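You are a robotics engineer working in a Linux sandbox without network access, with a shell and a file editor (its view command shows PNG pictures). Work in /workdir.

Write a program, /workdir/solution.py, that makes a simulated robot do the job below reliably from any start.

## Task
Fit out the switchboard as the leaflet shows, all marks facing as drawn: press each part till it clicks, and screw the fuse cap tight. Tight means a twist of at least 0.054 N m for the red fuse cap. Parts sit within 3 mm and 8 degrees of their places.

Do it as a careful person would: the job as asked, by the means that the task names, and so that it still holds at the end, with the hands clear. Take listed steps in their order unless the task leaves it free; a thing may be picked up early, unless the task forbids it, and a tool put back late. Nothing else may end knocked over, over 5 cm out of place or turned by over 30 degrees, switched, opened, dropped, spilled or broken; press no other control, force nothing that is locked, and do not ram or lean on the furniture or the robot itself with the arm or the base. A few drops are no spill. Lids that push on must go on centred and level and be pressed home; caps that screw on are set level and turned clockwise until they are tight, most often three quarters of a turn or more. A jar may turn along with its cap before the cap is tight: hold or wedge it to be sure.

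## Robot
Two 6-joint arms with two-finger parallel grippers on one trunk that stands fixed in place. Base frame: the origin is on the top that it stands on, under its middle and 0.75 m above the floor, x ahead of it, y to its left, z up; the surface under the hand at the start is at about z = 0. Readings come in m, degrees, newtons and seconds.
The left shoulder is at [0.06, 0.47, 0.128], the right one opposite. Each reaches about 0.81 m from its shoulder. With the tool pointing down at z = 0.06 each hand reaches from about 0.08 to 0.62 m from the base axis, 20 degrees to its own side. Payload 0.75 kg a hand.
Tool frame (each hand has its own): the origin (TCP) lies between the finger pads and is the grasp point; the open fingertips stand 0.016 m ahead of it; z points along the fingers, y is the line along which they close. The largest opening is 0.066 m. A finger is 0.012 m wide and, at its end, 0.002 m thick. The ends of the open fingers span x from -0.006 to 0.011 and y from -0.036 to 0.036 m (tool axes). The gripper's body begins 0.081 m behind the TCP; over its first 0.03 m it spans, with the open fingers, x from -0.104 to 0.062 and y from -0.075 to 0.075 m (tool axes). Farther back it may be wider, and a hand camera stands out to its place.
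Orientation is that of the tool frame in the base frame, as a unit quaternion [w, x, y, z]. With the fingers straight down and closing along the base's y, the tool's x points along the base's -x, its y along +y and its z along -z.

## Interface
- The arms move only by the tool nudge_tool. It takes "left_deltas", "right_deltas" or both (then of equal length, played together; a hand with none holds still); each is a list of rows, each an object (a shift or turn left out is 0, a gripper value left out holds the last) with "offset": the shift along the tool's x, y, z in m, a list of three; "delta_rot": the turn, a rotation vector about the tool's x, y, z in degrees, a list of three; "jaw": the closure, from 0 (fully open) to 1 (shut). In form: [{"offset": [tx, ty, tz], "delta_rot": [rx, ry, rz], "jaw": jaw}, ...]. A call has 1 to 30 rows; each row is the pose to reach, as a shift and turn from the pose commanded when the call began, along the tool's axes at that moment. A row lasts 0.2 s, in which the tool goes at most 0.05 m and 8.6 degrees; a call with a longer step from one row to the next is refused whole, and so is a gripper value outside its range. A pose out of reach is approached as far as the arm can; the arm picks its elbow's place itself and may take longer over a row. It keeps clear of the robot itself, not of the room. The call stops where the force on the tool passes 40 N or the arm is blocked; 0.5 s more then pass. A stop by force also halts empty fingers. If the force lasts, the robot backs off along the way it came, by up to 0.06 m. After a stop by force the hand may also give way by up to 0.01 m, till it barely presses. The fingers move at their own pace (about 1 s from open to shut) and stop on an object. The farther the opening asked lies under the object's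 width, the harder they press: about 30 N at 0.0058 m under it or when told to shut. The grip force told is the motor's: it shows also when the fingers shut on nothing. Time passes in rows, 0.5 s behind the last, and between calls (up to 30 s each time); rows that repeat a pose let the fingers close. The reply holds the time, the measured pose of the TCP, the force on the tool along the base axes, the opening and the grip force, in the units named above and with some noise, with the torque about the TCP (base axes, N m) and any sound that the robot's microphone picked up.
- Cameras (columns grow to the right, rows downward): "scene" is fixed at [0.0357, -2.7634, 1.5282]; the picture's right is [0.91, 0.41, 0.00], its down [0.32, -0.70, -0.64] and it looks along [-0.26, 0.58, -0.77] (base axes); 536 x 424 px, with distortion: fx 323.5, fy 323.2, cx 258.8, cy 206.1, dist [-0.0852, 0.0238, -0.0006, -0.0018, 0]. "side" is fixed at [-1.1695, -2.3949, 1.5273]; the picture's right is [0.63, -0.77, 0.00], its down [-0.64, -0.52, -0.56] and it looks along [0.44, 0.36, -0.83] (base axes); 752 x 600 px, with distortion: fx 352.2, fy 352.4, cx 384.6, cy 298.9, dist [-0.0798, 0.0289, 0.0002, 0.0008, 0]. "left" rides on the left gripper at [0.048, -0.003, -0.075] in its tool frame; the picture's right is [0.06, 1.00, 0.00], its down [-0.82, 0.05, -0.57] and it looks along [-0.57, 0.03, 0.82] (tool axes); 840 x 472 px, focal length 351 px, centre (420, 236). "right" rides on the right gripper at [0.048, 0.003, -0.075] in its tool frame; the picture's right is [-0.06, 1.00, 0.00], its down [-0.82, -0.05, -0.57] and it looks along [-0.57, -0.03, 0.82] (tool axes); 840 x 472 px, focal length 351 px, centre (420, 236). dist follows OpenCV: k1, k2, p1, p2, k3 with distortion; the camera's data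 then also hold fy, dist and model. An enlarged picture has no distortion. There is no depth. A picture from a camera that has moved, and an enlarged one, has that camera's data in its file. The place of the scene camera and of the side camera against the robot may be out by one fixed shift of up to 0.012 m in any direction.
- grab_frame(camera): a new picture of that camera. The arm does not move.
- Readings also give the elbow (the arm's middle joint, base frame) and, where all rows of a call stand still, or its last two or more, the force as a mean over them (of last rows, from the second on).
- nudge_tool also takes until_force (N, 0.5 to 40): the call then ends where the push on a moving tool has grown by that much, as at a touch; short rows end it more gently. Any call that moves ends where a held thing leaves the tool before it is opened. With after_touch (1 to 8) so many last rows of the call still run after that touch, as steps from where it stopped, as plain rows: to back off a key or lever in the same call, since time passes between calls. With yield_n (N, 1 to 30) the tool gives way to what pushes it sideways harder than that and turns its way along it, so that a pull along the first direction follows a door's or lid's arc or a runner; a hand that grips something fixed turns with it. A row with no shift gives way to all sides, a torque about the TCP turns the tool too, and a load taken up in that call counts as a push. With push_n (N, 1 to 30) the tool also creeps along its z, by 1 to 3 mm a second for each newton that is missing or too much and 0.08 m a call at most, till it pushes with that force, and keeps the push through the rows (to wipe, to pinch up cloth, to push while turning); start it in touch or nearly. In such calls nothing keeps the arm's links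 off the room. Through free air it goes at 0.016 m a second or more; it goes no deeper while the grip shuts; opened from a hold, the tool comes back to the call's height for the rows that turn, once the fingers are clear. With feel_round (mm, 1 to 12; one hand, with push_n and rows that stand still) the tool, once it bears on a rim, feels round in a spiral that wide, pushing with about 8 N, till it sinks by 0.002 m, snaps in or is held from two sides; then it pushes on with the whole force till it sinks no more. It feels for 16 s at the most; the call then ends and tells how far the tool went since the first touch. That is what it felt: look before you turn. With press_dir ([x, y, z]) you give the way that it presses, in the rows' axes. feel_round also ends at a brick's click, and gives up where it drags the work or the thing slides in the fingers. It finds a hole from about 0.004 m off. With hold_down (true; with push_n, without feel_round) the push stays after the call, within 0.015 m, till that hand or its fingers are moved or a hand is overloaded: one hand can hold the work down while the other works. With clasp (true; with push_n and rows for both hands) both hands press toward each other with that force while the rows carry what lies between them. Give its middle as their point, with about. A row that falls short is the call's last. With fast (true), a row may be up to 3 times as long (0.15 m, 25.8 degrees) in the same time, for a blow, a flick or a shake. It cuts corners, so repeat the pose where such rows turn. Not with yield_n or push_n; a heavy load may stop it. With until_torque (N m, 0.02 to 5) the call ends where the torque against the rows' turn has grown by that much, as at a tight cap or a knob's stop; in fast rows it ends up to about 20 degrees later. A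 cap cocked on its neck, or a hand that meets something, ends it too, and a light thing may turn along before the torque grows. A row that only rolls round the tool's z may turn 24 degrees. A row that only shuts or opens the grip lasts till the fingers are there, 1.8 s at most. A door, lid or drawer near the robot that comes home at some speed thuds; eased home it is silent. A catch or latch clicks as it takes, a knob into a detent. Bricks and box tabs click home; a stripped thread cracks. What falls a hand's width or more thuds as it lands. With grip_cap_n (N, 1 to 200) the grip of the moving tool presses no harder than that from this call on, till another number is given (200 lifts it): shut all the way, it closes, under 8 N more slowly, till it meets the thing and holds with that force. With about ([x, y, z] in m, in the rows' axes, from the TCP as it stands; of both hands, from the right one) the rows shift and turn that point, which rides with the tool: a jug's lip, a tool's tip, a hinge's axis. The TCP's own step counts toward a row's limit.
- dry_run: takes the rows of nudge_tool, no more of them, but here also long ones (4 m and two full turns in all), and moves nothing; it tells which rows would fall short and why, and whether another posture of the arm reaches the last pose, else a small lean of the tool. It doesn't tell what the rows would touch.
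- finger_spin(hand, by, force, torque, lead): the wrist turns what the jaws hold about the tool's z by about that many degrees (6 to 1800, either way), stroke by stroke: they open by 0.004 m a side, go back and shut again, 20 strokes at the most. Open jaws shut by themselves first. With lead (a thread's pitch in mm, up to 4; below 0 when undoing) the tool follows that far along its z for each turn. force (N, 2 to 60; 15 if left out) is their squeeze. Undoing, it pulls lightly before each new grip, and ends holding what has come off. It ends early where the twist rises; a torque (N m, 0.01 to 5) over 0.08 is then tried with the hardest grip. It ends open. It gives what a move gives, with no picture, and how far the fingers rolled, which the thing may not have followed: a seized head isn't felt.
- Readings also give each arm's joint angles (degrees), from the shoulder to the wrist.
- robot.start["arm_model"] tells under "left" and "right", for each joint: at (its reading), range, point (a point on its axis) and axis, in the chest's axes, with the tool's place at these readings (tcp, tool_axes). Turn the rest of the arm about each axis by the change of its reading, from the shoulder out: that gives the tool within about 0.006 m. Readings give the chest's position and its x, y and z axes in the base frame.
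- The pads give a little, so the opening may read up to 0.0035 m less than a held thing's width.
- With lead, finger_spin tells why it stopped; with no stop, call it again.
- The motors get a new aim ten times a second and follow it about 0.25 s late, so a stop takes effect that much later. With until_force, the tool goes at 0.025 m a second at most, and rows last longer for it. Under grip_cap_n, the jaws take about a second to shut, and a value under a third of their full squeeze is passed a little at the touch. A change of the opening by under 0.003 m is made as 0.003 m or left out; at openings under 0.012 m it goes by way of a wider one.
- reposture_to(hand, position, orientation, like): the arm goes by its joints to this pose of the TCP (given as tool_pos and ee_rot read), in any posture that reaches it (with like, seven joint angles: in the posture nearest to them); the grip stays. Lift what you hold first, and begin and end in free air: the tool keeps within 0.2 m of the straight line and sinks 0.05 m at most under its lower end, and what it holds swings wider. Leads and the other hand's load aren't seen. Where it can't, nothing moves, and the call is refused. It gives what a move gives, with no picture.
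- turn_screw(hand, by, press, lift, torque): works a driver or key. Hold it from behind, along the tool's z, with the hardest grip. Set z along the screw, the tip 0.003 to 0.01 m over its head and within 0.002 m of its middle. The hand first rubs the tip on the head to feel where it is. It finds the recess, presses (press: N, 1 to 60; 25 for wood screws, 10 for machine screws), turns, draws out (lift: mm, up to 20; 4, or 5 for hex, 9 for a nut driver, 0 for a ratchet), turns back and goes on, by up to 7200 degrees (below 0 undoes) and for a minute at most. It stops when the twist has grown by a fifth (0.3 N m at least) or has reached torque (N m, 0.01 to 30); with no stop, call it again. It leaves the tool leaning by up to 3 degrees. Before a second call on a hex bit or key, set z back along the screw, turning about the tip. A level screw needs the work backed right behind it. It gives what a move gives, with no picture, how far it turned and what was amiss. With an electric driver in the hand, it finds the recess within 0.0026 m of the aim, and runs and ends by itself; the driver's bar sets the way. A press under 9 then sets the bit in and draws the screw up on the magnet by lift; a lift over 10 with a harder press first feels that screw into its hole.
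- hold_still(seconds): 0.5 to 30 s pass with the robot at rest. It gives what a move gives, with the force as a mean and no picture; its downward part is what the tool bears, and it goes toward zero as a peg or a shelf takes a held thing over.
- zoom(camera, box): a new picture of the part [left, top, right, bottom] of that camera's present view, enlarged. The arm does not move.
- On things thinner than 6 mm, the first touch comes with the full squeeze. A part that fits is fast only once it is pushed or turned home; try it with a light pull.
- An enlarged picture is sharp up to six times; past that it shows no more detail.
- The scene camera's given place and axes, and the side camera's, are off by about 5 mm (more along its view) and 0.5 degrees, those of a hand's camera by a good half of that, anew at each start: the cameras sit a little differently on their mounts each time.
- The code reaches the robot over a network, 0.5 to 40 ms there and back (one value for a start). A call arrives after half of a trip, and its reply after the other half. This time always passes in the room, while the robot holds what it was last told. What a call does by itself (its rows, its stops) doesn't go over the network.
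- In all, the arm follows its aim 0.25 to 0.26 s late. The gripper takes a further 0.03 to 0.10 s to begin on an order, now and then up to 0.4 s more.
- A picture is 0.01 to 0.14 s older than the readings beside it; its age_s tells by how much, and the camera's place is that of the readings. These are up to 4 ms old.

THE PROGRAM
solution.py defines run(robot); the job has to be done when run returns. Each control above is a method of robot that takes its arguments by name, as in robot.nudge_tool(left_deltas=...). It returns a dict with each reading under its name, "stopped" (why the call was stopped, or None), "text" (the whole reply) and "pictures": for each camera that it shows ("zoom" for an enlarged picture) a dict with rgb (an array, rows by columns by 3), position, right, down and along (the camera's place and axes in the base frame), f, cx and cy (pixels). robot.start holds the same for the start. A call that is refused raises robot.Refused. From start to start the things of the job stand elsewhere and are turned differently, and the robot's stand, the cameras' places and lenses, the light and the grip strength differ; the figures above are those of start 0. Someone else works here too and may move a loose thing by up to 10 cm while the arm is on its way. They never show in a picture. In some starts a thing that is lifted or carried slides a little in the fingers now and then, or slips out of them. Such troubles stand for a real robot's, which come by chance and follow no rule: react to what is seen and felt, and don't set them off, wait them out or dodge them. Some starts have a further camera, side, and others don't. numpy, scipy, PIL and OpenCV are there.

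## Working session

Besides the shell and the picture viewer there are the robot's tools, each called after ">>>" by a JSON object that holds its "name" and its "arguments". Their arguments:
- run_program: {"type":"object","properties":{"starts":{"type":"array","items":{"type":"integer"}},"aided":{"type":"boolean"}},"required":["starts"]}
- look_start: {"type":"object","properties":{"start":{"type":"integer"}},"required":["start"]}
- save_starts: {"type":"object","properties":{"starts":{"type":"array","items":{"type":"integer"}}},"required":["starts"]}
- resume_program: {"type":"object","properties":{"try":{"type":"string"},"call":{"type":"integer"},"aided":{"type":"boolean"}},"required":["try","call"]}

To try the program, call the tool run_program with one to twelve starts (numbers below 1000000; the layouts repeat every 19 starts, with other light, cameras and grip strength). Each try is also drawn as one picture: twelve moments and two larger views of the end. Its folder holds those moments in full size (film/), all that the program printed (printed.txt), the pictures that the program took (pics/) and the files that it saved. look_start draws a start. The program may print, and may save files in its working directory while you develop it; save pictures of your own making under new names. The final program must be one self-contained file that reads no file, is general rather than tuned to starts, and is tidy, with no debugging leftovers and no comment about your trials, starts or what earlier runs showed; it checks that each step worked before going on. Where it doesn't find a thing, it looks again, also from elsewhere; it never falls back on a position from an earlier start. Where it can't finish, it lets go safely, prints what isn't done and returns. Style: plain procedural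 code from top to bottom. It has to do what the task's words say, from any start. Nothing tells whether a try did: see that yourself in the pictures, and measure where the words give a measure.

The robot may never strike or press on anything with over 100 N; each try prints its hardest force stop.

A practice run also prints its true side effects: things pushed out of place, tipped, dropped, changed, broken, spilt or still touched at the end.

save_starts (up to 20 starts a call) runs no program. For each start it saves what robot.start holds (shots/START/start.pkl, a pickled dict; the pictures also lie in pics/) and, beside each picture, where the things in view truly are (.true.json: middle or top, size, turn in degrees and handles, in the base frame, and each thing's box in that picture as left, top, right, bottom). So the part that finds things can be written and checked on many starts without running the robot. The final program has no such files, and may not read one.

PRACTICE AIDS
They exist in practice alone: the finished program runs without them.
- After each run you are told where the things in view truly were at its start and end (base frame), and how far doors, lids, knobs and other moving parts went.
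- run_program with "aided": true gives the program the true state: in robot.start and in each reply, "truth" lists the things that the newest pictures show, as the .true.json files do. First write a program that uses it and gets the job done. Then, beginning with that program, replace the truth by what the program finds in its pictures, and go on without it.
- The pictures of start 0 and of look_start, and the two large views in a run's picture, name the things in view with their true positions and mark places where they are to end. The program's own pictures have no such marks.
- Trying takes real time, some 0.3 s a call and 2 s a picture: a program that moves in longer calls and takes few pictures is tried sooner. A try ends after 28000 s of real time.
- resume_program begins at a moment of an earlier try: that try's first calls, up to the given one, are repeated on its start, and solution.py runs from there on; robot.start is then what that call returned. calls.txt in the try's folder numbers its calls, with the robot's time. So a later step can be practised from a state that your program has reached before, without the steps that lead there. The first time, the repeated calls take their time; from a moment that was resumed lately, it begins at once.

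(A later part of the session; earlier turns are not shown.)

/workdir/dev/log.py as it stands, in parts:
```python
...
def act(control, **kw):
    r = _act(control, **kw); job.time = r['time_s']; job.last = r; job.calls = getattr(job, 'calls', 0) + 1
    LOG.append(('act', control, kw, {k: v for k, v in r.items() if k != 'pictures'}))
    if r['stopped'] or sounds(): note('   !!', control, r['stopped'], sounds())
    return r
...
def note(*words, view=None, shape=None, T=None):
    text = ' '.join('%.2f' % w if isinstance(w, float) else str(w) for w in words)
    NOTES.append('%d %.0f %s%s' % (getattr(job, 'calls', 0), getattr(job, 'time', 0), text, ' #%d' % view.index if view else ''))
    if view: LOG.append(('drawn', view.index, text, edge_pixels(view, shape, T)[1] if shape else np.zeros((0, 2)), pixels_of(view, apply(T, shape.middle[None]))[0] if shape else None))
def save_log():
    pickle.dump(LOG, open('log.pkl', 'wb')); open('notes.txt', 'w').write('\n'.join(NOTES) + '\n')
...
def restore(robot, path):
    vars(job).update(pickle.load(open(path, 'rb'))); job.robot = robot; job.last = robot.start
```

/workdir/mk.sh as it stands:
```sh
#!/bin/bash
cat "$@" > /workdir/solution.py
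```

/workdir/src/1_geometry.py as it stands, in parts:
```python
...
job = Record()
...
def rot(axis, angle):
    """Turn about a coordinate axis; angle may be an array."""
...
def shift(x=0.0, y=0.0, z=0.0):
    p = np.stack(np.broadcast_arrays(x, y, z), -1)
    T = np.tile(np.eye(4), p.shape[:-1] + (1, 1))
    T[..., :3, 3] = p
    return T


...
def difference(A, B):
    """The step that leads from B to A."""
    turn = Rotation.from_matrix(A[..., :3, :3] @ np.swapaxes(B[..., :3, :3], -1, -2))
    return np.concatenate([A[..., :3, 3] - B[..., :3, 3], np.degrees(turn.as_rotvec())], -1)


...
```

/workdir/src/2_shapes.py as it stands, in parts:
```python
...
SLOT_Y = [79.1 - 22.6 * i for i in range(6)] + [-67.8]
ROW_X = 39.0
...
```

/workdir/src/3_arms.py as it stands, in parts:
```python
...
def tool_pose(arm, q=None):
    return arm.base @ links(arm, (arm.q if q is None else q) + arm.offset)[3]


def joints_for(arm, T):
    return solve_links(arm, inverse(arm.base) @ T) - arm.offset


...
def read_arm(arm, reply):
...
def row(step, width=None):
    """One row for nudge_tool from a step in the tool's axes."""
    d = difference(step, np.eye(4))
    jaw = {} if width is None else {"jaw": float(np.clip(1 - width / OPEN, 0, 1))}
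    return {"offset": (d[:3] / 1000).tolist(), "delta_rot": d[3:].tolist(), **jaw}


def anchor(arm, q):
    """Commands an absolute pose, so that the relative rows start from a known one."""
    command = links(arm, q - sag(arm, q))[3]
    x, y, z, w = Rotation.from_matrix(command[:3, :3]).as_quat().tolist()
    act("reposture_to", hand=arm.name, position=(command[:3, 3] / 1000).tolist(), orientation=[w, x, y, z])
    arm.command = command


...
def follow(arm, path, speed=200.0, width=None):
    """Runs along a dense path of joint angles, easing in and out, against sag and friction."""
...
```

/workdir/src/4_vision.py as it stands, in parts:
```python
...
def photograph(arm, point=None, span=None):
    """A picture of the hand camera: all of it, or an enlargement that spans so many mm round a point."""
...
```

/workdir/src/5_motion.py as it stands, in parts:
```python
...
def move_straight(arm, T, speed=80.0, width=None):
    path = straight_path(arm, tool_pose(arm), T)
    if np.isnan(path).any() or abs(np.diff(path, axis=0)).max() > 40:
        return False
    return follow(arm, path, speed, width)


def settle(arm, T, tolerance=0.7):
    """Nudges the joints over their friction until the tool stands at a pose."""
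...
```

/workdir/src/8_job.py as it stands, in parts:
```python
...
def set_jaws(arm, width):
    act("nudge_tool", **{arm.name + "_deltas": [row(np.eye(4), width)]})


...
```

```bash
cd /workdir && cat src/8_job.py dev/x5.py dev/x6.py dev/log.py dev/show.py dev/hist.py dev/lab.py
```

```text
# ---------------------------------------------------------------- taking and setting down

def set_jaws(arm, width):
    act("nudge_tool", **{arm.name + "_deltas": [row(np.eye(4), width)]})


def back_off(arm, T):
    """Leaves a place in a straight line, also where a stop has left the command unknown."""
    if arm.command is None:
        step = difference(inverse(tool_pose(arm)) @ T, np.eye(4))[:3]
        act("nudge_tool", **{arm.name + "_deltas": [row(shift(*step * s)) for s in (0.15, 0.4, 0.7, 1)]})
        anchor(arm, arm.q)
    return move_straight(arm, T)


def review(part, view):
    """Measures a loose part anew. Tells how far it lies from where it was thought to, or None if it is gone."""
    if part.name == "cover":
        seen = locate_cover([view])
    else:
        seen = recognise(view, middle_of(part), 12, part)
    if not seen:
        return None
    steps = difference(seen.pose @ GRIPS[KINDS[part.name].family].turns, part.pose)
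    vars(part).update(vars(seen))
    return length(steps * [1, 1, 1, 0.4, 0.4, 0.4]).min()


def measure_held(arm):
    """Fits the part in the fingers, where it may have slid or pivoted. Gives the share of its edges found."""
    shape = KINDS[arm.held.name].shape
    wide = arm.held.name == "cover"
    view = photograph(arm) if wide else photograph(arm, apply(tool_pose(arm) @ arm.in_hand, shape.middle[None])[0], 75)
    view.pose = arm.mount
    reaches = (12, 6, 3) if wide else [r * scale_at(view, GRIP_POINT[:3, 3]) for r in (2, 1, 0.5, 0.3)]
    slips = [(0, 0, 0), (3, 0, 0), (-3, 0, 0), (0, 4, 0), (0, 0, 10), (0, 0, -10)]
    fits = [fit([view], shape, GRIP_POINT @ shift(x, 0, z) @ rot(Y, turn) @ inverse(GRIP_POINT) @ arm.in_hand,
                reaches, (4, 1.5, 3, 2, 10, 3)) for x, z, turn in slips]
    T, share, _ = max(fits, key=lambda f: f[1])
    note("in hand", difference(T, arm.in_hand), share, view=view, shape=shape, T=T)
    if share > 0.35:
        arm.in_hand = T
    return share


def pick_up(part, goal):
    """Takes a part for the next move toward its goal. Gives that move, or None where it has to be tried again."""
    for attempt in range(4):
        move = plan_move(part, goal)
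        if not move:
            note("no plan")
            return None
        arm, name, before = move.arm, part.name, part.pose
        note("plan", name, arm.name, move.width, move.opening, move.cost, move.final, middle_of(part))
        above = part.pose @ move.grasp @ shift(z=-STANDOFF)
        if length(difference(above, tool_pose(arm))) > 3:
            travel(arm, joints_for(arm, above), OPEN)
        view = photograph(arm) if name == "cover" else photograph(arm, middle_of(part), 90)
        change = review(part, view)
        note("review", part.name, change, part.evidence if name != "cover" else 0, part.share, view=view, shape=KINDS[part.name].shape, T=part.pose)
        if change is None:
            job.parts.remove(part)
            return None
        if part.name != name:
            return None
        if change < 3:
            break
    if length(difference(part.pose, before)) > 3:
        move = plan_move(part, goal)
        if not move or move.arm is not arm:
            return None
    T = part.pose @ move.grasp
    if length(difference(T @ shift(z=-STANDOFF), tool_pose(arm))[3:]) > 10:
        travel(arm, joints_for(arm, T @ shift(z=-STANDOFF)), OPEN)
    move_straight(arm, T @ shift(z=-25), width=move.opening)
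    move_straight(arm, T, 50)
    settle(arm, T, 1.0)
    note("at grasp", difference(inverse(T) @ tool_pose(arm), np.eye(4)))
    set_jaws(arm, 0)
    note("gripped", arm.width, job.last[arm.name + "_finger_force"])
    if not -4.5 < arm.width - move.width < 3:
        set_jaws(arm, move.opening)
        back_off(arm, T @ shift(z=-STANDOFF))
        return None
    arm.held, arm.in_hand = part, inverse(tool_pose(arm)) @ part.pose
    arm.in_hand[1, 3] = inverse(move.grasp)[1, 3]
    move_straight(arm, shift(z=STANDOFF) @ tool_pose(arm))
    return move


def let_go(arm, opening):
    part, T = arm.held, tool_pose(arm)
    part.pose = T @ arm.in_hand
    set_jaws(arm, opening)
    arm.held = None
    back_off(arm, T @ shift(z=-STANDOFF))


def set_down(arm, move):
    part = arm.held
    travel(arm, joints_for(arm, shift(z=30) @ move.target @ inverse(arm.in_hand)))
    measure_held(arm)
    T = move.target @ inverse(arm.in_hand)
    move_straight(arm, T, 50)
    settle(arm, T, 1.2)
    note("set down", difference(tool_pose(arm), T), job.last[arm.name + "_ft_force"], arm.width)
    let_go(arm, move.width + PLAY)
    part.pose, part.flat = move.target, True


def press(arm, force, seconds, **options):
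    """Pushes straight down with a force."""
    down = tool_pose(arm)[:3, :3].T @ -UP
    reply = act("nudge_tool", **{arm.name + "_deltas": [row(np.eye(4))] * round(5 * seconds)}, push_n=force,
                press_dir=down.tolist(), **options)
    arm.command = None
    return reply


def insert_module(arm, move):
    part = arm.held
    travel(arm, joints_for(arm, shift(z=42) @ move.target @ inverse(arm.in_hand)))
    measure_held(arm)
    T = move.target @ inverse(arm.in_hand)
    move_straight(arm, shift(z=21.5) @ T, 50)
    settle(arm, shift(z=21.5) @ T, 0.7)
    note("hover", difference(tool_pose(arm), shift(z=21.5) @ T), arm.force, arm.q)
    move_straight(arm, shift(z=6) @ T, 25)
    note("down", difference(tool_pose(arm), T), arm.force)
    if tool_pose(arm)[2, 3] - T[2, 3] > 15:
        press(arm, 10, 1, feel_round=3)
        note("felt", difference(tool_pose(arm), T), arm.force)
    for force in (6, 12, 18, 25):
        press(arm, force, 2)
        note("pushed", force, difference(tool_pose(arm), T), arm.force, arm.width)
        if "click" in job.last["text"]:
            break
    let_go(arm, move.width + 8)
    part.pose, part.fitted = move.target, True
    view = photograph(arm, middle_of(part), 90)
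    S, share, _ = max((fit([view], KINDS[part.name].shape, shift(z=z) @ part.pose, (8, 4, 2.5), (1, 1, 5, 3, 3, 1)) for z in (0, 2, 5, 8, 11, 14, 17)), key=lambda f: f[1])
    note("seated", difference(S, part.pose), share, view=view, shape=KINDS[part.name].shape, T=S)


def choose(name):
    loose = [part for part in job.parts if not part.fitted and part.doubts.get(name, 999) < 60]
    return min(loose, key=lambda p: 10 * p.doubts[name] + 0.1 * angle_between(p.pose[:3, 2], UP) - 0.01 * p.pose[1, 3], default=None)


def install(name, goal):
    for attempt in range(10):
        part = choose(name)
        if not part:
            note("none", name)
            return False
        part.name = name
        move = pick_up(part, goal)
        if move and move.final:
            insert_module(move.arm, move)
            return True
        if move:
            set_down(move.arm, move)
    return False


def slot(row_side, index):
    return shift(row_side * ROW_X, SLOT_Y[index], CASE_TOP)


BENCH = [np.array([x, y, 20.0]) for k, y in enumerate((-480, -240, 0, 240)) for x in (-150, -30, 90, 200)[::(-1) ** k]]
MODULES = [("white switch", slot(1, i)) for i in range(6)] + [("regulator", slot(1, 6))] + [
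    (name, slot(-1, i)) for i, name in enumerate(("lamp", "fuse holder", "blank", "bell push", "charging port",
                                                  "red switch", "outlet"))]
def run(robot):
    job.robot, job.parts, job.supports = robot, [], []
    job.arms = [make_arm('left', 1), make_arm('right', -1)]
    try:
        job.supports = [box((-230, 230), (-600, 420), (0, 36))]
        for arm in job.arms: calibrate(arm)
        job.supports = []
        search(BENCH)
        for p in job.parts: note('found', p.name, middle_of(p), angle_between(p.pose[:3, 2], UP), p.share, sorted(round(d) for d in p.doubts.values())[1:2])
        for name, goal in MODULES:
            checkpoint('==== ' + name); install(name, goal)
        checkpoint('end')
    finally:
        save_log()
def case_as_built():
    solids = [prism(s.outline, s.z0, s.z1, s.paint, T @ s.pose, s.fillet, s.smooth)
              for T, shape in [(np.eye(4), CASE_SHAPE)] + [(p.seat, KINDS[p.name].shape) for p in job.parts if p.fitted]
              for s in shape.solids if s.z1 >= 0]
    return make_shape(solids, 4)

def locate_case(arm):
    view, shape = photograph(arm), case_as_built()
    if arm.held:
        v, u, _ = render(view, KINDS[arm.held.name].shape, tool_pose(arm) @ arm.in_hand)
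        view.free[v, u] = 0
        view.free = cv2.erode(view.free, np.ones((7, 7)))
    T, share, _ = fit([view], shape, job.case, (6, 3, 2), (3, 3, 0.3, 0.1, 0.1, 1))
    note('case', difference(T, CASE), share, view=view, shape=shape, T=T)
    job.case = T
    for p in job.parts:
        if p.fitted: p.pose = T @ p.seat

def fetch(name, seat):
    for attempt in range(6):
        part = choose(name)
        move = pick_up(part, job.case @ seat)
        if move and move.final:
            move.seat = inverse(job.case) @ move.target
            return move
        if move: set_down(move.arm, move)

def line_up(move, high, low):
    arm = move.arm
    travel(arm, joints_for(arm, shift(z=high) @ job.case @ move.seat @ inverse(arm.in_hand)))
    measure_held(arm); locate_case(arm)
    T = job.case @ move.seat @ inverse(arm.in_hand)
    move_straight(arm, shift(z=low) @ T, 40); settle(arm, shift(z=low) @ T, 0.6)
    note('hover', difference(tool_pose(arm), T), arm.force, arm.q)
    return T

def snapshot(arm, label, point=None):
    view = photograph(arm, point, 80) if point is not None else photograph(arm)
    note(label, view=view)

def done(move, lift=0):
    part = move.arm.held; let_go(move.arm, move.width + 6)
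    part.seat, part.fitted, part.pose = shift(z=-lift) @ move.seat, True, job.case @ shift(z=-lift) @ move.seat

def step_cover():
    move = fetch('cover', shift(z=10)); arm = move.arm
    T = line_up(move, 18, 6.5)
    for z in (1, -2):
        move_straight(arm, shift(z=z) @ T, 20); note('down', difference(tool_pose(arm), T), arm.force); snapshot(arm, 'cover')
    done(move, 10); snapshot(arm, 'released')
    R = T.copy(); R[:3, 3] = 0
    for y in (0, 70, -70):
        P = job.case @ shift(0, y, 8) @ R @ shift(-3, 0, -16.5)
        travel(arm, joints_for(arm, shift(z=25) @ P), 8); move_straight(arm, shift(z=8) @ P)
        for force in (5, 15, 28):
            press(arm, force, 2.4); note('pressed', y, force, difference(tool_pose(arm), P), arm.force)
        back_off(arm, shift(z=30) @ P)
    snapshot(arm, 'cover end')

def step_link():
    move = fetch('fuse link', shift(-ROW_X, SLOT_Y[1], 19)); arm = move.arm
    T = line_up(move, 36, 19)
    move_straight(arm, shift(z=6) @ T, 20); note('down', difference(tool_pose(arm), T), arm.force)
    for force in (3, 6):
        press(arm, force, 2); note('pushed', force, difference(tool_pose(arm), T), arm.force); 
    snapshot(arm, 'link in', (job.case @ move.seat)[:3, 3]); done(move); snapshot(arm, 'link', (job.case @ move.seat)[:3, 3])

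def step_cap():
    move = fetch('fuse cap', shift(-ROW_X, SLOT_Y[1], 12)); arm = move.arm
    T = line_up(move, 40, 25)
    for z in (12, 4):
        move_straight(arm, shift(z=z) @ T, 20); note('down', difference(tool_pose(arm), T), arm.force)
    press(arm, 5, 2); note('pushed', difference(tool_pose(arm), T), arm.force); snapshot(arm, 'cap on', T[:3, 3])
    press(arm, 8, 1, feel_round=3); note('felt', difference(tool_pose(arm), T), arm.force); snapshot(arm, 'cap felt', T[:3, 3])
    checkpoint('before spin')
    for k in range(3):
        r = act('finger_spin', hand=arm.name, by=360, force=12, torque=0.07, lead=1.5); arm.command = None
        note('spun', difference(tool_pose(arm), T), arm.force, arm.width, r['text'][:0]); snapshot(arm, 'cap spun', T[:3, 3])
        if r['stopped']: break
    done(move); snapshot(arm, 'cap', (job.case @ move.seat)[:3, 3])

def step_knob():
    move = fetch('knob', shift(ROW_X, SLOT_Y[6], 12)); arm = move.arm
    T = line_up(move, 32, 12)
    move_straight(arm, shift(z=3) @ T, 20); note('down', difference(tool_pose(arm), T), arm.force)
    if tool_pose(arm)[2, 3] - T[2, 3] > 7.5: press(arm, 8, 1, feel_round=3); note('felt', difference(tool_pose(arm), T), arm.force)
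    for force in (6, 12, 18, 25):
        press(arm, force, 2); note('pushed', force, difference(tool_pose(arm), T), arm.force)
    done(move); snapshot(arm, 'knob', (job.case @ move.seat)[:3, 3])

def run(robot):
    restore(robot, '/workdir/runs/015_start3/state_686.pkl')
    job.case = CASE
    for p in job.parts:
        if p.fitted: p.seat = inverse(CASE) @ p.pose
    try:
        locate_case([a for a in job.arms if abs(a.q - home(a)).max() > 10][0])
        for step in (step_cover, step_link, step_cap, step_knob):
            checkpoint(step.__name__); step()
    finally:
        save_log()


import pickle, time, re
np.set_printoptions(precision=1, suppress=True, linewidth=200)
LOG, NOTES = [], []
_act, _make_view = act, make_view
def snap(arm): return dict(name=arm.name, q=arm.q.copy(), width=arm.width, cal=arm.calibration.copy(), nominal=arm.nominal_mount)
def sounds(): return [l for l in job.last['text'].split('\n') if not re.match(r'(left|right)[_ ]|time_s|chest', l)]
def act(control, **kw):
    r = _act(control, **kw); job.time = r['time_s']; job.last = r; job.calls = getattr(job, 'calls', 0) + 1
    LOG.append(('act', control, kw, {k: v for k, v in r.items() if k != 'pictures'}))
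    if r['stopped'] or sounds(): note('   !!', control, r['stopped'], sounds())
    return r
def make_view(arm, picture):
    v = _make_view(arm, picture); v.index = len(LOG); job.calls = getattr(job, 'calls', 0) + 1
    LOG.append(('view', snap(arm), {k: (cv2.imencode('.jpg', x[:, :, ::-1], [1, 95])[1] if k == 'rgb' else x) for k, x in picture.items()}, getattr(job, 'tag', None), getattr(job, 'time', 0)))
    return v
def note(*words, view=None, shape=None, T=None):
    text = ' '.join('%.2f' % w if isinstance(w, float) else str(w) for w in words)
    NOTES.append('%d %.0f %s%s' % (getattr(job, 'calls', 0), getattr(job, 'time', 0), text, ' #%d' % view.index if view else ''))
    if view: LOG.append(('drawn', view.index, text, edge_pixels(view, shape, T)[1] if shape else np.zeros((0, 2)), pixels_of(view, apply(T, shape.middle[None]))[0] if shape else None))
def save_log():
    pickle.dump(LOG, open('log.pkl', 'wb')); open('notes.txt', 'w').write('\n'.join(NOTES) + '\n')
def checkpoint(label=''):
    note('checkpoint', label)
    pickle.dump({k: v for k, v in vars(job).items() if k not in ('robot', 'last')}, open('state_%d.pkl' % job.calls, 'wb'))
def restore(robot, path):
    vars(job).update(pickle.load(open(path, 'rb'))); job.robot = robot; job.last = robot.start
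# usage: show.py run index... | show.py run pattern  -> v/a.jpg
import sys, pickle, glob, re, cv2, numpy as np
L = pickle.load(open(glob.glob(f'/workdir/runs/{sys.argv[1]}*/log.pkl')[0], 'rb'))
args = sys.argv[2:]; full = 'full' in args; args = [a for a in args if a != 'full']; raw = 'raw' in args; args = [a for a in args if a != 'raw']
D = {e[1]: e for e in L if e[0] == 'drawn'}
idx = [int(a) for a in args] if args[0].isdigit() else [i for i, e in D.items() if re.search(args[0], e[2])][int(args[1]) if len(args) > 1 else 0:][:int(args[2]) if len(args) > 2 else 24]
ims = []
for i in idx:
    im = cv2.imdecode(L[i][2]['rgb'], 1); e = D.get(i)
    if e and not raw:
        for x, y in e[3]:
            if abs(x) < 5000 and abs(y) < 5000: cv2.circle(im, (int(x * 16), int(y * 16)), 16, (0, 255, 0), -1, cv2.LINE_AA, 4)
    h, w = im.shape[:2]
    if not full:
        c = int(np.clip(e[4][0] if e and e[4] is not None else w / 2, h / 2, w - h / 2)); im = im[:, c - h // 2:c - h // 2 + h]; s = 260 if len(idx) > 8 else 380; im = cv2.resize(im, (s, s), interpolation=cv2.INTER_AREA)
    else: im = cv2.resize(im, (630, 354) if len(idx) < 5 else (480, 270), interpolation=cv2.INTER_AREA)
    im = np.ascontiguousarray(im[::-1, ::-1])
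    for col, t in (((0, 0, 0), 3), ((0, 255, 255), 1)): cv2.putText(im, f'{i} ' + (e[2][:34] if e else ''), (3, 13), 0, 0.42, col, t)
    ims.append(im)
cols = min(len(ims), (2 if len(idx) < 5 else 3) if full else (6 if len(idx) > 8 else 4))
while len(ims) % cols: ims.append(ims[0] * 0)
cv2.imwrite('/workdir/v/a.jpg', np.vstack([np.hstack(ims[i:i + cols]) for i in range(0, len(ims), cols)]), [1, 88])
# usage: hist.py run first last  -> commanded vs reached, per call
exec(open('/workdir/dev/lab.py').read())
L=load(sys.argv[1]+'*');a,b=int(sys.argv[2]),int(sys.argv[3]);n=0;cmd={};np.set_printoptions(precision=1)
for e in L:
    if e[0] not in('act','view'): continue
    n+=1
    if e[0]=='view':
        if a<=n<=b: print(n,'view',L.index(e) if 0 else '')
        continue
    k=e[2]
    for arm in job.arms:
        read_arm(arm,e[3]);h=arm.name;mine=False
        if e[1]=='reposture_to' and k['hand']==h:
            w,x,y,z=k['orientation'];cmd[h]=shift(*np.multiply(k['position'],1000));cmd[h][:3,:3]=Rotation.from_quat([x,y,z,w]).as_matrix();mine=True
        if h+'_deltas' in k:
            r=k[h+'_deltas'][-1];cmd[h]=cmd[h]@moved(np.eye(4),np.r_[np.multiply(r['offset'],1000),r['delta_rot']]);mine=True
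        if k.get('hand')==h: mine=True
        if mine and a<=n<=b:
            q=solve_links(arm,cmd[h]);print(n,e[3]['time_s'],e[1][:5],h[0],len(k.get(h+'_deltas',[])),'at',(tool_pose(arm)@GRIP_POINT)[:3,3],'q',arm.q.round(),'lag',(q+sag(arm,q)-arm.q),'F',np.round(e[3][h+'_ft_force']),'w',round(arm.width,1),{x:y for x,y in k.items() if 'deltas' not in x and x not in('hand','position','orientation')} or '',e[3]['stopped'] or '')
import glob, pickle, time, sys
for f in sorted(glob.glob('/workdir/src/[1-8]*.py')): exec(compile(open(f).read(), f, 'exec'))
np.set_printoptions(precision=2, suppress=True, linewidth=200)
def fake_arm(s, cal=None):
    arm = Record(name=s['name'], side=1 if s['name'] == 'left' else -1, q=s['q'], width=s['width'], nominal_mount=s['nominal'], held=None, command=None, sights=[], focal=351.4, centre=np.array([419.5, 235.5]), size=np.array([840, 472]))
    arm.shoulder = np.array([60, 470 * arm.side, 128.0]); set_calibration(arm, s['cal'] if cal is None else cal); return arm
def load(run):
    L = pickle.load(open(glob.glob(f'/workdir/runs/{run}/log.pkl')[0], 'rb'))
    cal = {e[1]['name']: e[1] for e in L if e[0] == 'view'}
    job.arms = [fake_arm(cal[n]) for n in ('left', 'right') if n in cal]; job.parts = []; job.supports = []
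    return L
def view_of(L, i, final=False):
    e = L[i]; p = dict(e[2]); p['rgb'] = cv2.imdecode(p['rgb'], 1)[:, :, ::-1].copy()
    arm = fake_arm(e[1], [a for a in job.arms if a.name == e[1]['name']][0].calibration if final else None)
    v = make_view(arm, p); v.rgb = p['rgb']; v.tag = e[3]; v.arm = arm; v.index = i; return v
def views(L, pick=lambda tag: True):
    return [view_of(L, i) for i, e in enumerate(L) if e[0] == 'view' and pick(e[3])]
def bgr(v): return v.rgb[:, :, ::-1].copy()
def draw(v, shape, T, img=None, col=(0, 255, 0), r=12):
    img = bgr(v) if img is None else img
    for x, y in edge_pixels(v, shape, T)[1]:
        if abs(x) < 5000 and abs(y) < 5000: cv2.circle(img, (int(x * 16), int(y * 16)), r, col, -1, cv2.LINE_AA, 4)
    return img
def crop(v, img, point, span, size=256):
    u = pixels_of(v, point[None])[0]; d = apply(inverse(v.pose), point[None])[0, 2]; k = size / (span * v.focal / d)
    return cv2.warpAffine(img, np.array([[-k, 0, size / 2 + k * u[0]], [0, -k, size / 2 + k * u[1]]]), (size, size), flags=cv2.INTER_CUBIC)
def label(img, s):
    img = np.ascontiguousarray(img)
    for k, line in enumerate(str(s).split('\n')): cv2.putText(img, line, (3, 13 + 14 * k), 0, 0.45, (0, 0, 0), 3); cv2.putText(img, line, (3, 13 + 14 * k), 0, 0.45, (0, 255, 255), 1)
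    return img
def mosaic(ims, cols, scale=1.0, out='/workdir/v/a.jpg'):
    ims = [cv2.resize(i, None, fx=scale, fy=scale, interpolation=cv2.INTER_AREA) for i in ims]
    while len(ims) % cols: ims.append(ims[0] * 0)
    cv2.imwrite(out, np.vstack([np.hstack(ims[i:i + cols]) for i in range(0, len(ims), cols)]), [1, 90])
def ortho(v, z, x=(-330, 300), y=(-650, 520), res=1.0):
    gx, gy = np.meshgrid(np.arange(x[1], x[0], -res), np.arange(y[1], y[0], -res), indexing='ij')
    P = np.stack([gx, gy, gx * 0 + z], -1); uv = pixels_of(v, P)
    return sample(v.image, uv), is_free(v, uv), unit(v.pose[:3, 3] - P)[..., 2]
DATA = ['011_start%d' % s for s in (19, 22, 23, 27, 28, 29, 31, 32, 33, 35, 36)]
NAME={'white switch':'white switch','red switch':'red switch','orange pilot lamp':'lamp','green bell push':'bell push','grey blank':'blank','blue charging port':'charging port','black fuse holder':'fuse holder','three-pin outlet':'outlet','fan regulator':'regulator','blue regulator knob':'knob','red fuse cap':'fuse cap','ceramic fuse link':'fuse link','gold cover frame':'cover'}
```

```bash
cd /workdir && ls v runs runs/016_start3 runs/016_start3/film | head -100; cat runs/016_start3/notes.txt | cut -c1-260 | tail -62
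```

```text
runs:
002_start0
003_start0
004_start0
005_start0
007_start0
007_start1
007_start2
008_start0
009_start0
010_start0
010_start17
010_start2
010_start8
011_start19
011_start22
011_start23
011_start27
011_start28
011_start29
011_start31
011_start32
011_start33
011_start35
011_start36
012_start0
012_start1
013_start0
014_start0
014_start3
015_start0
015_start3
016_start3

runs/016_start3:
calls.txt
film
film.png
log.pkl
notes.txt
pics
printed.txt
solution.py
state_687.pkl
state_736.pkl
state_759.pkl
state_816.pkl
state_823.pkl

runs/016_start3/film:
00_0s.png
01_51s.png
02_96s.png
03_170s.png
04_269s.png
05_417s.png
06_572s.png
07_783s.png
08_965s.png
09_1187s.png
10_1394s.png
11_1645s.png

v:
011_start19.pkl
011_start22.pkl
011_start23.pkl
011_start27.pkl
011_start28.pkl
011_start29.pkl
011_start31.pkl
011_start32.pkl
011_start33.pkl
011_start35.pkl
011_start36.pkl
a.jpg
b.jpg
b.png
b0.jpg
b1.jpg
b2.jpg
m0.jpg
m1.jpg
m2.jpg
m3.jpg
m4.jpg
753 1427 pushed 6 [ 0.6 -1.1  0.  -0.7 -0.7 -0.3] [-1.2  2.1  5.9]
754 1427 link in #78
759 1431 link #84
759 1431 checkpoint step_cap
759 1431 plan fuse cap left 20 34.00 29.40 False [-126.6  180.6   21.9]
761 1437 review fuse cap 75.77 134.10 0.44 #87
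761 1437 plan fuse cap left 20 34.00 24.22 False [-126.3  180.4   22. ]
763 1443 review fuse cap 75.61 135.57 0.54 #90
763 1443 plan fuse cap left 20 34.00 29.40 False [-126.4  180.7   22.1]
765 1450 review fuse cap 75.74 138.93 0.47 #93
765 1450 plan fuse cap left 20 34.00 24.38 False [-126.5  180.    22.1]
767 1456 review fuse cap 2.09 134.03 0.54 #96
771 1469 at grasp [-0.7 -0.  -0.4 -0.1 -0.2 -0. ]
772 1470 gripped 18.50 32.10
775 1477 in hand [ 1.9 -0.1 -0.6  0.2 -2.5  0.5] 0.42 #105
777 1480 set down [0.6 1.2 0.2 0.2 0.1 0.2] [1.0, 1.4, 7.7] 18.50
779 1483 plan fuse cap left 20 34.00 17.35 False [-215.  140.   10.]
781 1488 review fuse cap 74.50 146.48 0.59 #112
781 1488 plan fuse cap left 20 34.00 17.56 False [-217.   140.3    9.8]
783 1495 review fuse cap 73.83 132.12 0.50 #115
783 1495 plan fuse cap left 20 34.00 17.86 False [-213.9  141.6    9.7]
785 1502 review fuse cap 73.66 137.41 0.55 #118
785 1502 plan fuse cap left 20 34.00 17.57 False [-217.   140.4    9.8]
787 1510 review fuse cap 73.71 132.21 0.50 #121
790 1520 at grasp [ 0.9 -0.7  0.4  0.1 -0.1 -0.2]
791 1522 gripped 18.50 31.60
794 1528 in hand [-1.8  0.1  0.6  0.1  1.9 -0.9] 0.55 #129
795 1531 set down [ 0.3  1.   0.3  0.2 -0.1  0.3] [0.8, 2.6, -0.7] 18.50
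797 1534 plan fuse cap left 20 34.00 0.00 True [-215.  140.   12.]
799 1538 review fuse cap 0.96 151.43 0.54 #135
802 1544 at grasp [-0.9  0.3 -0.  -0.1 -0.1  0.1]
803 1544 gripped 18.40 31.80
806 1549 in hand [ 0.3 -0.1  0.7  0.4  2.3 -0.5] 0.40 #143
807 1549 case [ 1.5 -1.6 -0.3  0.1  0.1 -0.1] 0.57 #145
810 1553 hover [ 0.4 -0.3 24.8 -0.1 -0.1 -0.1] [ 1.4 -0.9 -1.1] [-52.8   8.3 101.1   2.9  69.5   7.4]
811 1555 down [-0.3  1.1 11.3  0.1 -0.  -0.1] [-1.9  2.  -0.6]
812 1557 down [ 0.2  0.   3.6 -0.1 -0.  -0.1] [ 0.1 -0.5 -0.5]
813 1560 pushed [ 0.8 -0.7  2.2 -0.4 -0.4 -0.2] [-1.1  0.5  4.8]
814 1560 cap on #153
815 1577    !! nudge_tool None ['the left tool went since the first touch: [0.0002, 0.0024, 0.0001]']
815 1577 felt [ 0.6  1.4  2.5 -2.5 -0.  -1.9] [-9.4 -2.5 11.4]
816 1577 cap felt #156
816 1577 checkpoint before spin
817 1590    !! finger_spin the twist at the wrist rose to the torque asked for ['fingers rolled: 21.0', 'strokes: 2', 'stopped: the twist at the wrist rose to the torque asked for']
817 1590 spun [ -0.7  -1.1   0.7   0.4  -0.8 -22. ] [ 0.5 -1.1  0.3] 30.10 
818 1590 cap spun #159
823 1595 cap #165
823 1595 checkpoint step_knob
823 1595 plan knob left 28 42.00 1.55 True [-141.5   70.7   15.2]
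825 1601 review knob 1.62 232.67 0.77 #168
828 1608 at grasp [-0.7  0.4 -0.3 -0.1 -0.2 -0.2]
829 1609 gripped 26.60 32.00
833 1620 in hand [ 0.1 -0.1  1.5 -0.1  5.8  0.8] 0.67 #177
834 1620 case [ 2.1 -1.   0.   0.1  0.1 -0.2] 0.51 #179
840 1628 hover [ 0.1  0.1 12.3  0.  -0.   0. ] [ 0.8 -0.8 -0.4] [-56.2  39.3  55.1   8.5  86.9 -87.9]
841 1630 down [ 0.1  0.3  4.6 -0.1 -0.2 -0.1] [-1.7  1.3 -1.3]
842 1632 pushed 6 [-0.1 -0.   0.4 -0.4 -0.5 -0.3] [-0.2  0.6  6.3]
843 1635 pushed 12 [-0.1  0.1  0.2 -0.7 -0.8 -0.3] [-1.2 -0.6 14. ]
844 1637    !! nudge_tool None ['heard: snap']
844 1637 pushed 18 [ 0.3  0.5 -1.3 -1.1 -1.2 -0.3] [-3.4  3.7 20.5]
845 1640 pushed 25 [ 0.7  0.7 -4.  -1.4 -1.5 -0.4] [-6.3  5.8 27. ]
850 1645 knob #196
```

```bash
cd /workdir && nproc; free -g; cat shots/0/pics/*scene.true.json | head -c 2500; ls shots/0/pics
```

```text
2
               total        used        free      shared  buff/cache   available
Mem:               3           0           3           0           0           3
Swap:              0           0           0
{"time_s": 0.0, "things": [{"name": "ceramic fuse link", "centre": [0.264, 0.185, 0.028], "size": [0.006, 0.006, 0.032], "yaw": -90.0, "tilt": 0, "foot_top_z": [0.012, 0.044]}, {"name": "white switch", "centre": [0.483, -0.247, 0.023], "size": [0.022, 0.045, 0.033], "yaw": -61.0, "tilt": 84, "foot_top_z": [0.01, 0.035], "box": [435, 121, 441, 125]}, {"name": "white switch", "centre": [0.38, -0.336, 0.023], "size": [0.022, 0.045, 0.033], "yaw": 68.0, "tilt": 84, "foot_top_z": [0.01, 0.035], "box": [421, 123, 428, 128]}, {"name": "white switch", "centre": [0.456, -0.447, 0.018], "size": [0.022, 0.045, 0.033], "yaw": -107.0, "tilt": 85, "foot_top_z": [-0.002, 0.037], "box": [430, 134, 436, 141]}, {"name": "white switch", "centre":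 [0.292, -0.426, 0.023], "size": [0.022, 0.045, 0.033], "yaw": -15.0, "tilt": 84, "foot_top_z": [0.01, 0.035]}, {"name": "white switch", "centre": [0.417, -0.149, 0.023], "size": [0.022, 0.045, 0.033], "yaw": 34.0, "tilt": 84, "foot_top_z": [0.01, 0.035], "box": [428, 112, 434, 117]}, {"name": "white switch", "centre": [0.539, -0.312, 0.011], "size": [0.022, 0.045, 0.033], "yaw": 2.0, "tilt": 84, "foot_top_z": [-0.002, 0.023], "box": [441, 128, 447, 134]}, {"name": "fan regulator", "centre": [0.479, 0.06, 0.032], "size": [0.044, 0.045, 0.039], "yaw": -88.0, "tilt": 0, "foot_top_z": [0.012, 0.051], "box": [438, 100, 443, 105]}, {"name": "orange pilot lamp", "centre": [0.208, -0.245, 0.023], "size": [0.022, 0.045, 0.03], "yaw": -143.0, "tilt": 84, "foot_top_z": [0.01, 0.035], "box": [402, 111, 408, 117]}, {"name": "black fuse holder", "centre": [0.53, -0.399, 0.017], "size": [0.022, 0.045, 0.037], "yaw": 0.0, "tilt": 73, "foot_top_z": [-0.003, 0.038], "box": [440, 133, 446, 139]}, {"name": "grey blank", "centre": [0.316, -0.227, 0.023], "size": [0.022, 0.045, 0.03], "yaw": 36.0, "tilt": 84, "foot_top_z": [0.01, 0.035]}, {"name": "green bell push", "centre": [0.188, -0.367, 0.018], "size": [0.022, 0.045, 0.032], "yaw": -165.0, "tilt": 98, "foot_top_z": [0.0, 0.036], "box": [396, 119, 403, 124]}, {"name": "blue charging port", "centre": [0.394, -0.231, 0.023], "size": [0.022, 0.045, 0.03], "yaw": -176.0, "tilt": 84, "foot_top_z": [0.01, 0.035]}, {"name": "red switch", "centre": [0.352, -0.161, 0.023], "size": [0.022, 0.045, 0.033], "yaw": 154.0, "tilt": 84, "foot_top_z": [0.01, 0.035], "box": [419, 111, 426, 116]}, {"name": "three-pin outlet", "centre": [0.462, -0.01, 0.027], "size": [0.044, 0.045, 0.03], "yaw": 155.0, "tilt": 0, "foot_t000_left.json
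000_left.png
000_left.true.json
000_right.json
000_right.png
000_right.true.json
000_scene.json
000_scene.png
000_scene.true.json
000_side.json
000_side.png
000_side.true.json
```

```bash
cd /workdir && cat > dev/x7.py <<'EOF'
def truth(arm, label):
    r = job.robot.grab_frame(camera=arm.name); job.calls += 1
    t = r.get('truth', {}); t = t['things'] if isinstance(t, dict) else t
    c = [x for x in t if 'cap' in x['name']]
    note(label, [{k: v for k, v in x.items() if k not in ('name', 'size', 'box')} for x in c], 'M', job.last[arm.name + '_moment'], 'F', arm.force, 'q6', arm.q[5], 'z', tool_pose(arm)[2, 3], 'w', arm.width)

def run(robot):
    restore(robot, '/workdir/runs/016_start3/state_816.pkl')
    for a in job.arms: read_arm(a, robot.start); a.command = None
    arm = [a for a in job.arms if a.held][0]
    try:
        truth(arm, 'start')
        set_jaws(arm, 30); truth(arm, 'opened')
        T = tool_pose(arm); axis = (job.case @ shift(-ROW_X, SLOT_Y[1], 0))[:3, 3]
        T[:2, 3] = axis[:2]; note('recentre', difference(T, tool_pose(arm)))
        anchor(arm, arm.q); move_straight(arm, T, 20); settle(arm, T, 0.5)
        note('centred', difference(T, tool_pose(arm)))
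        note('view', view=photograph(arm, T[:3, 3], 80)); truth(arm, 'centred')
        for k, (by, force, torque) in enumerate([(90, 12, 0.07)] * 6 + [(360, 12, 0.07)] * 2 + [(360, 15, 0.1)]):
            r = act('finger_spin', hand=arm.name, by=by, force=force, torque=torque, lead=1.5); arm.command = None
            truth(arm, 'spun %d %.2f' % (by, torque)); note('off', difference(T, tool_pose(arm)))
        note('view', view=photograph(arm, T[:3, 3], 80))
    finally:
        save_log()
EOF
./mk.sh src/[1-8]*.py dev/log.py dev/x7.py; sed -n '810,818p' runs/016_start3/calls.txt | cut -c1-200
```

```text
810 1553.3 s nudge_tool
811 1555.4 s nudge_tool
812 1557.2 s nudge_tool
813 1559.7 s nudge_tool
814 1559.7 s zoom
815 1576.8 s nudge_tool
816 1576.9 s zoom
817 1590.3 s finger_spin
818 1590.3 s zoom
```

>>> {"name": "resume_program", "arguments": {"try": "016_start3", "call": 814, "aided": true}}

```text
start 3: the program ran to its end; ended at 1626 s after 27 calls; force stops 0; side effects: sb fuse holder is still touched; sb fuse cap is still touched; picture: runs/017_start3/film.png
truly, at the start (base frame, m): ceramic fuse link middle [0.264, 0.285, 0.028], turned -90.0 degrees; white switch middle [0.354, -0.288, 0.023], turned -107.0 degrees; white switch middle [0.24, -0.046, 0.023], turned 179.0 degrees; white switch middle [0.511, -0.192, 0.023], turned -12.0 degrees; white switch middle [0.343, -0.124, 0.023], turned -130.0 degrees; white switch middle [0.408, -0.08, 0.023], turned -164.0 degrees; white switch middle [0.454, -0.136, 0.023], turned 19.0 degrees; fan regulator middle [0.455, 0.123, 0.032], turned -90.0 degrees; black fuse holder middle [0.381, -0.176, 0.023], turned 89.0 degrees; green bell push middle [0.287, -0.274, 0.023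], turned 97.0 degrees; blue charging port middle [0.505, -0.272, 0.023], turned 95.0 degrees; red switch middle [0.332, -0.055, 0.023], turned 1.0 degrees; three-pin outlet middle [0.465, 0.001, 0.027], turned 179.0 degrees; gold cover frame middle [0.394, 0.395, 0.03], turned -90.0 degrees; blue regulator knob middle [0.193, 0.181, 0.014], turned 39.0 degrees; teak switchboard case middle [0.334, 0.11, 0.034], turned -90.0 degrees
truly, at the end (base frame, m): white switch middle [0.375, 0.075, 0.055], turned -90.0 degrees; white switch middle [0.375, 0.12, 0.055], turned -90.0 degrees; white switch middle [0.375, 0.143, 0.055], turned -90.0 degrees; white switch middle [0.375, 0.165, 0.055], turned -90.0 degrees; white switch middle [0.375, 0.188, 0.055], turned -90.0 degrees; fan regulator middle [0.375, 0.041, 0.058], turned -90.0 degrees; orange pilot lamp middle [0.186, -0.092, 0.011], turned -179.0 degrees; black fuse holder middle [0.297, 0.165, 0.057], turned -90.0 degrees; grey blank middle [0.297, 0.143, 0.053], turned -90.0 degrees; green bell push middle [0.297, 0.12, 0.054], turned -90.0 degrees; blue charging port middle [0.297, 0.097, 0.053], turned -90.0 degrees; red switch middle [0.297, 0.075, 0.055], turned -90.0 degrees; three-pin outlet middle [0.297, 0.041, 0.053], turned -90.0 degrees; gold cover frame middle [0.336, 0.109, 0.06], turned -90.0 degrees; red fuse cap middle [0.297, 0.165, 0.083], turned -89.0 degrees; blue regulator knob middle [0.193, 0.18, 0.014], turned 37.0 degrees
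```

```bash
cd /workdir && cut -c1-260 runs/017_start3/notes.txt; python3 dev/show.py 017 view
```

```text
817 1577 start [{'centre': [0.297, 0.165, 0.083], 'yaw': -80.0, 'tilt': 1, 'foot_top_z': [0.071, 0.095]}] M [0.05, 0.12, -0.03] F [-0.4  0.3  4.6] q6 7.55 z 96.17 w 18.40
819 1561 opened [{'centre': [0.297, 0.165, 0.083], 'yaw': -80.0, 'tilt': 1, 'foot_top_z': [0.071, 0.096]}] M [-0.08, -0.03, -0.01] F [-1.   2.  -0.7] q6 7.40 z 96.03 w 30.40
819 1561 recentre [-2.1  3.4  0.   0.   0.   0. ]
822 1564 centred [ 0.1 -0.4  0.2 -0.2 -0.   0.1]
823 1564 view #4
824 1564 centred [{'centre': [0.297, 0.165, 0.083], 'yaw': -80.0, 'tilt': 1, 'foot_top_z': [0.071, 0.096]}] M [0.01, 0.03, -0.03] F [ 1.1  1.1 -0.6] q6 7.52 z 95.80 w 30.40
825 1610    !! finger_spin the grip shut on nothing ['fingers rolled: 8.0', 'strokes: 1', 'stopped: the grip shut on nothing']
826 1610 spun 90 0.07 [] M [0.09, 0.08, 0.04] F [-5.9  1.4  1.9] q6 51.89 z 84.39 w 33.80
826 1610 off [ 7.4  0.  11.6 -3.1  0.3 45.9]
827 1612    !! finger_spin the jaws are shut, and hold nothing ['fingers rolled: 0.0', 'strokes: 0', 'stopped: the jaws are shut, and hold nothing']
828 1612 spun 90 0.07 [] M [0.15, 0.13, 0.1] F [-3.5  0.3  1.4] q6 51.89 z 84.29 w 33.80
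828 1612 off [ 7.4  0.  11.7 -3.1  0.3 45.9]
829 1614    !! finger_spin the jaws are shut, and hold nothing ['fingers rolled: 0.0', 'strokes: 0', 'stopped: the jaws are shut, and hold nothing']
830 1614 spun 90 0.07 [] M [0.11, 0.17, 0.05] F [-3.3  0.3 -0.3] q6 51.96 z 84.42 w 33.50
830 1614 off [ 7.6  0.1 11.6 -2.9  0.4 45.9]
831 1616    !! finger_spin the jaws are shut, and hold nothing ['fingers rolled: 0.0', 'strokes: 0', 'stopped: the jaws are shut, and hold nothing']
832 1616 spun 90 0.07 [] M [-0.01, 0.19, 0.04] F [-4.   2.   0.9] q6 51.82 z 84.61 w 33.50
832 1616 off [ 7.6  0.  11.4 -3.   0.3 45.8]
833 1618    !! finger_spin the jaws are shut, and hold nothing ['fingers rolled: 0.0', 'strokes: 0', 'stopped: the jaws are shut, and hold nothing']
834 1618 spun 90 0.07 [] M [0.04, 0.15, 0.02] F [-4.4  1.6 -0.2] q6 51.83 z 84.61 w 33.50
834 1618 off [ 7.6 -0.1 11.4 -3.   0.3 45.8]
835 1620    !! finger_spin the jaws are shut, and hold nothing ['fingers rolled: 0.0', 'strokes: 0', 'stopped: the jaws are shut, and hold nothing']
836 1620 spun 90 0.07 [] M [-0.02, 0.03, 0.01] F [-5.   3.6 -3. ] q6 51.96 z 84.70 w 33.50
836 1620 off [ 7.6 -0.1 11.3 -3.   0.  45.8]
837 1622    !! finger_spin the jaws are shut, and hold nothing ['fingers rolled: 0.0', 'strokes: 0', 'stopped: the jaws are shut, and hold nothing']
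838 1622 spun 360 0.07 [] M [-0.05, 0.02, 0.01] F [-5.   3.2 -2.5] q6 51.97 z 84.70 w 33.50
838 1622 off [ 7.5 -0.1 11.3 -3.   0.  45.8]
839 1624    !! finger_spin the jaws are shut, and hold nothing ['fingers rolled: 0.0', 'strokes: 0', 'stopped: the jaws are shut, and hold nothing']
840 1624 spun 360 0.07 [] M [-0.03, 0.03, -0.01] F [-4.4  1.8 -2.6] q6 51.85 z 84.69 w 33.50
840 1624 off [ 7.5 -0.1 11.3 -3.1  0.1 45.8]
841 1626    !! finger_spin the jaws are shut, and hold nothing ['fingers rolled: 0.0', 'strokes: 0', 'stopped: the jaws are shut, and hold nothing']
842 1626 spun 360 0.10 [] M [0.15, 0.19, 0.12] F [-3.2 -0.3  2.3] q6 51.96 z 84.70 w 33.30
842 1626 off [ 7.6 -0.1 11.3 -3.   0.  45.8]
843 1626 view #15
```

View /workdir/v/a.jpg

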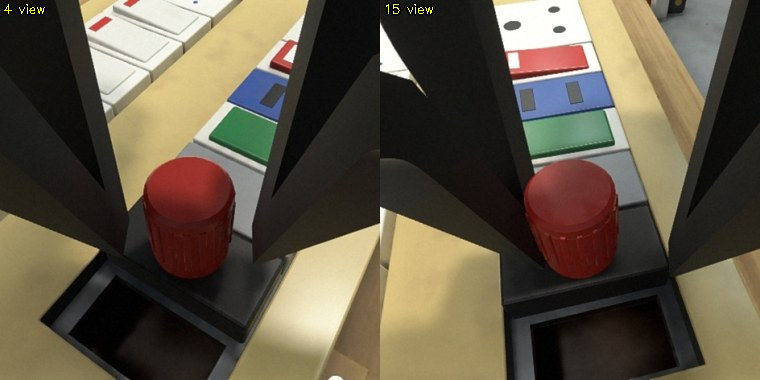

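```bash
cd /workdir && cat > dev/x7.py <<'EOF'
def truth(arm, label):
    r = job.robot.grab_frame(camera=arm.name); job.calls += 1
    t = r.get('truth', {}); t = t['things'] if isinstance(t, dict) else t
    c = [x for x in t if 'cap' in x['name']]
    note(label, [(x['yaw'], x['tilt'], x['foot_top_z']) for x in c], 'M', job.last[arm.name + '_moment'], 'F', arm.force, 'q6', arm.q[5], 'p', tool_pose(arm)[:3, 3], 'w', arm.width, job.last[arm.name + '_finger_force'])

def roll(arm, c, angles, **options):
    rows = [row(shift(*c) @ rot(Z, a) @ shift(*-c)) for a in angles]
    return act('nudge_tool', **{arm.name + '_deltas': rows}, **options)

def run(robot):
    restore(robot, '/workdir/runs/016_start3/state_816.pkl')
    for a in job.arms: read_arm(a, robot.start); a.command = None
    arm = [a for a in job.arms if a.held][0]
    c = arm.in_hand[:3, 3] * [1, 1, 0]; note('c', c)
    try:
        truth(arm, 'start')
        for stroke in range(4):
            while arm.q[5] < 125:
                r = roll(arm, c, [6, 12, 18, 24, 30, 30, 30], push_n=3)
                truth(arm, 'rolled')
                if r['stopped']: break
            note('view', view=photograph(arm, tool_pose(arm)[:3, 3], 80))
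            T = tool_pose(arm)
            set_jaws(arm, 30); truth(arm, 'opened')
            anchor(arm, arm.q)
            path = joints_for(arm, T @ shift(*c) @ rot(Z, np.linspace(0, -200, 20)) @ shift(*-c))
            follow(arm, path); settle(arm, tool_pose(arm, path[-1]), 0.7)
            act('nudge_tool', **{arm.name + '_deltas': [row(np.eye(4), 0)]}, grip_cap_n=10); truth(arm, 'shut')
    finally:
        save_log()
EOF
./mk.sh src/[1-8]*.py dev/log.py dev/x7.py
```

```text
(no output)
```

>>> {"name": "resume_program", "arguments": {"try": "016_start3", "call": 814, "aided": true}}

```text
start 3: the program ran to its end; ended at 1661 s after 92 calls; force stops 1, the hardest at 40 N; side effects: sb fuse holder is still touched; sb fuse cap is still touched; picture: runs/018_start3/film.png
truly, at the start (base frame, m): ceramic fuse link middle [0.264, 0.285, 0.028], turned -90.0 degrees; white switch middle [0.354, -0.288, 0.023], turned -107.0 degrees; white switch middle [0.24, -0.046, 0.023], turned 179.0 degrees; white switch middle [0.511, -0.192, 0.023], turned -12.0 degrees; white switch middle [0.343, -0.124, 0.023], turned -130.0 degrees; white switch middle [0.408, -0.08, 0.023], turned -164.0 degrees; white switch middle [0.454, -0.136, 0.023], turned 19.0 degrees; fan regulator middle [0.455, 0.123, 0.032], turned -90.0 degrees; black fuse holder middle [0.381, -0.176, 0.023], turned 89.0 degrees; green bell push middle [0.287, -0.274, 0.023], turned 97.0 degrees; blue charging port middle [0.505, -0.272, 0.023], turned 95.0 degrees; red switch middle [0.332, -0.055, 0.023], turned 1.0 degrees; three-pin outlet middle [0.465, 0.001, 0.027], turned 179.0 degrees; gold cover frame middle [0.394, 0.395, 0.03], turned -90.0 degrees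; blue regulator knob middle [0.193, 0.181, 0.014], turned 39.0 degrees; teak switchboard case middle [0.334, 0.11, 0.034], turned -90.0 degrees
truly, at the end (base frame, m): white switch middle [0.381, 0.131, 0.055], turned -90.0 degrees; white switch middle [0.381, 0.154, 0.055], turned -90.0 degrees; white switch middle [0.381, 0.086, 0.055], turned -90.0 degrees; white switch middle [0.381, 0.176, 0.055], turned -90.0 degrees; fan regulator middle [0.381, 0.029, 0.058], turned -90.0 degrees; black fuse holder middle [0.303, 0.153, 0.057], turned -88.0 degrees; grey blank middle [0.303, 0.131, 0.053], turned -89.0 degrees; green bell push middle [0.303, 0.108, 0.054], turned -90.0 degrees; blue charging port middle [0.303, 0.085, 0.053], turned -90.0 degrees; red switch middle [0.304, 0.063, 0.055], turned -90.0 degrees; three-pin outlet middle [0.303, 0.029, 0.053], turned -90.0 degrees; gold cover frame middle [0.342, 0.097, 0.06], turned -90.0 degrees; red fuse cap middle [0.304, 0.153, 0.081], turned -78.0 degrees; blue regulator knob middle [0.196, 0.177, 0.008], turned 22.0 degrees; teak switchboard case middle [0.342, 0.097, 0.034], turned -90.0 degrees; switchboard job board middle [0.366, 0.098, 0.016], turned -90.0 degrees
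```

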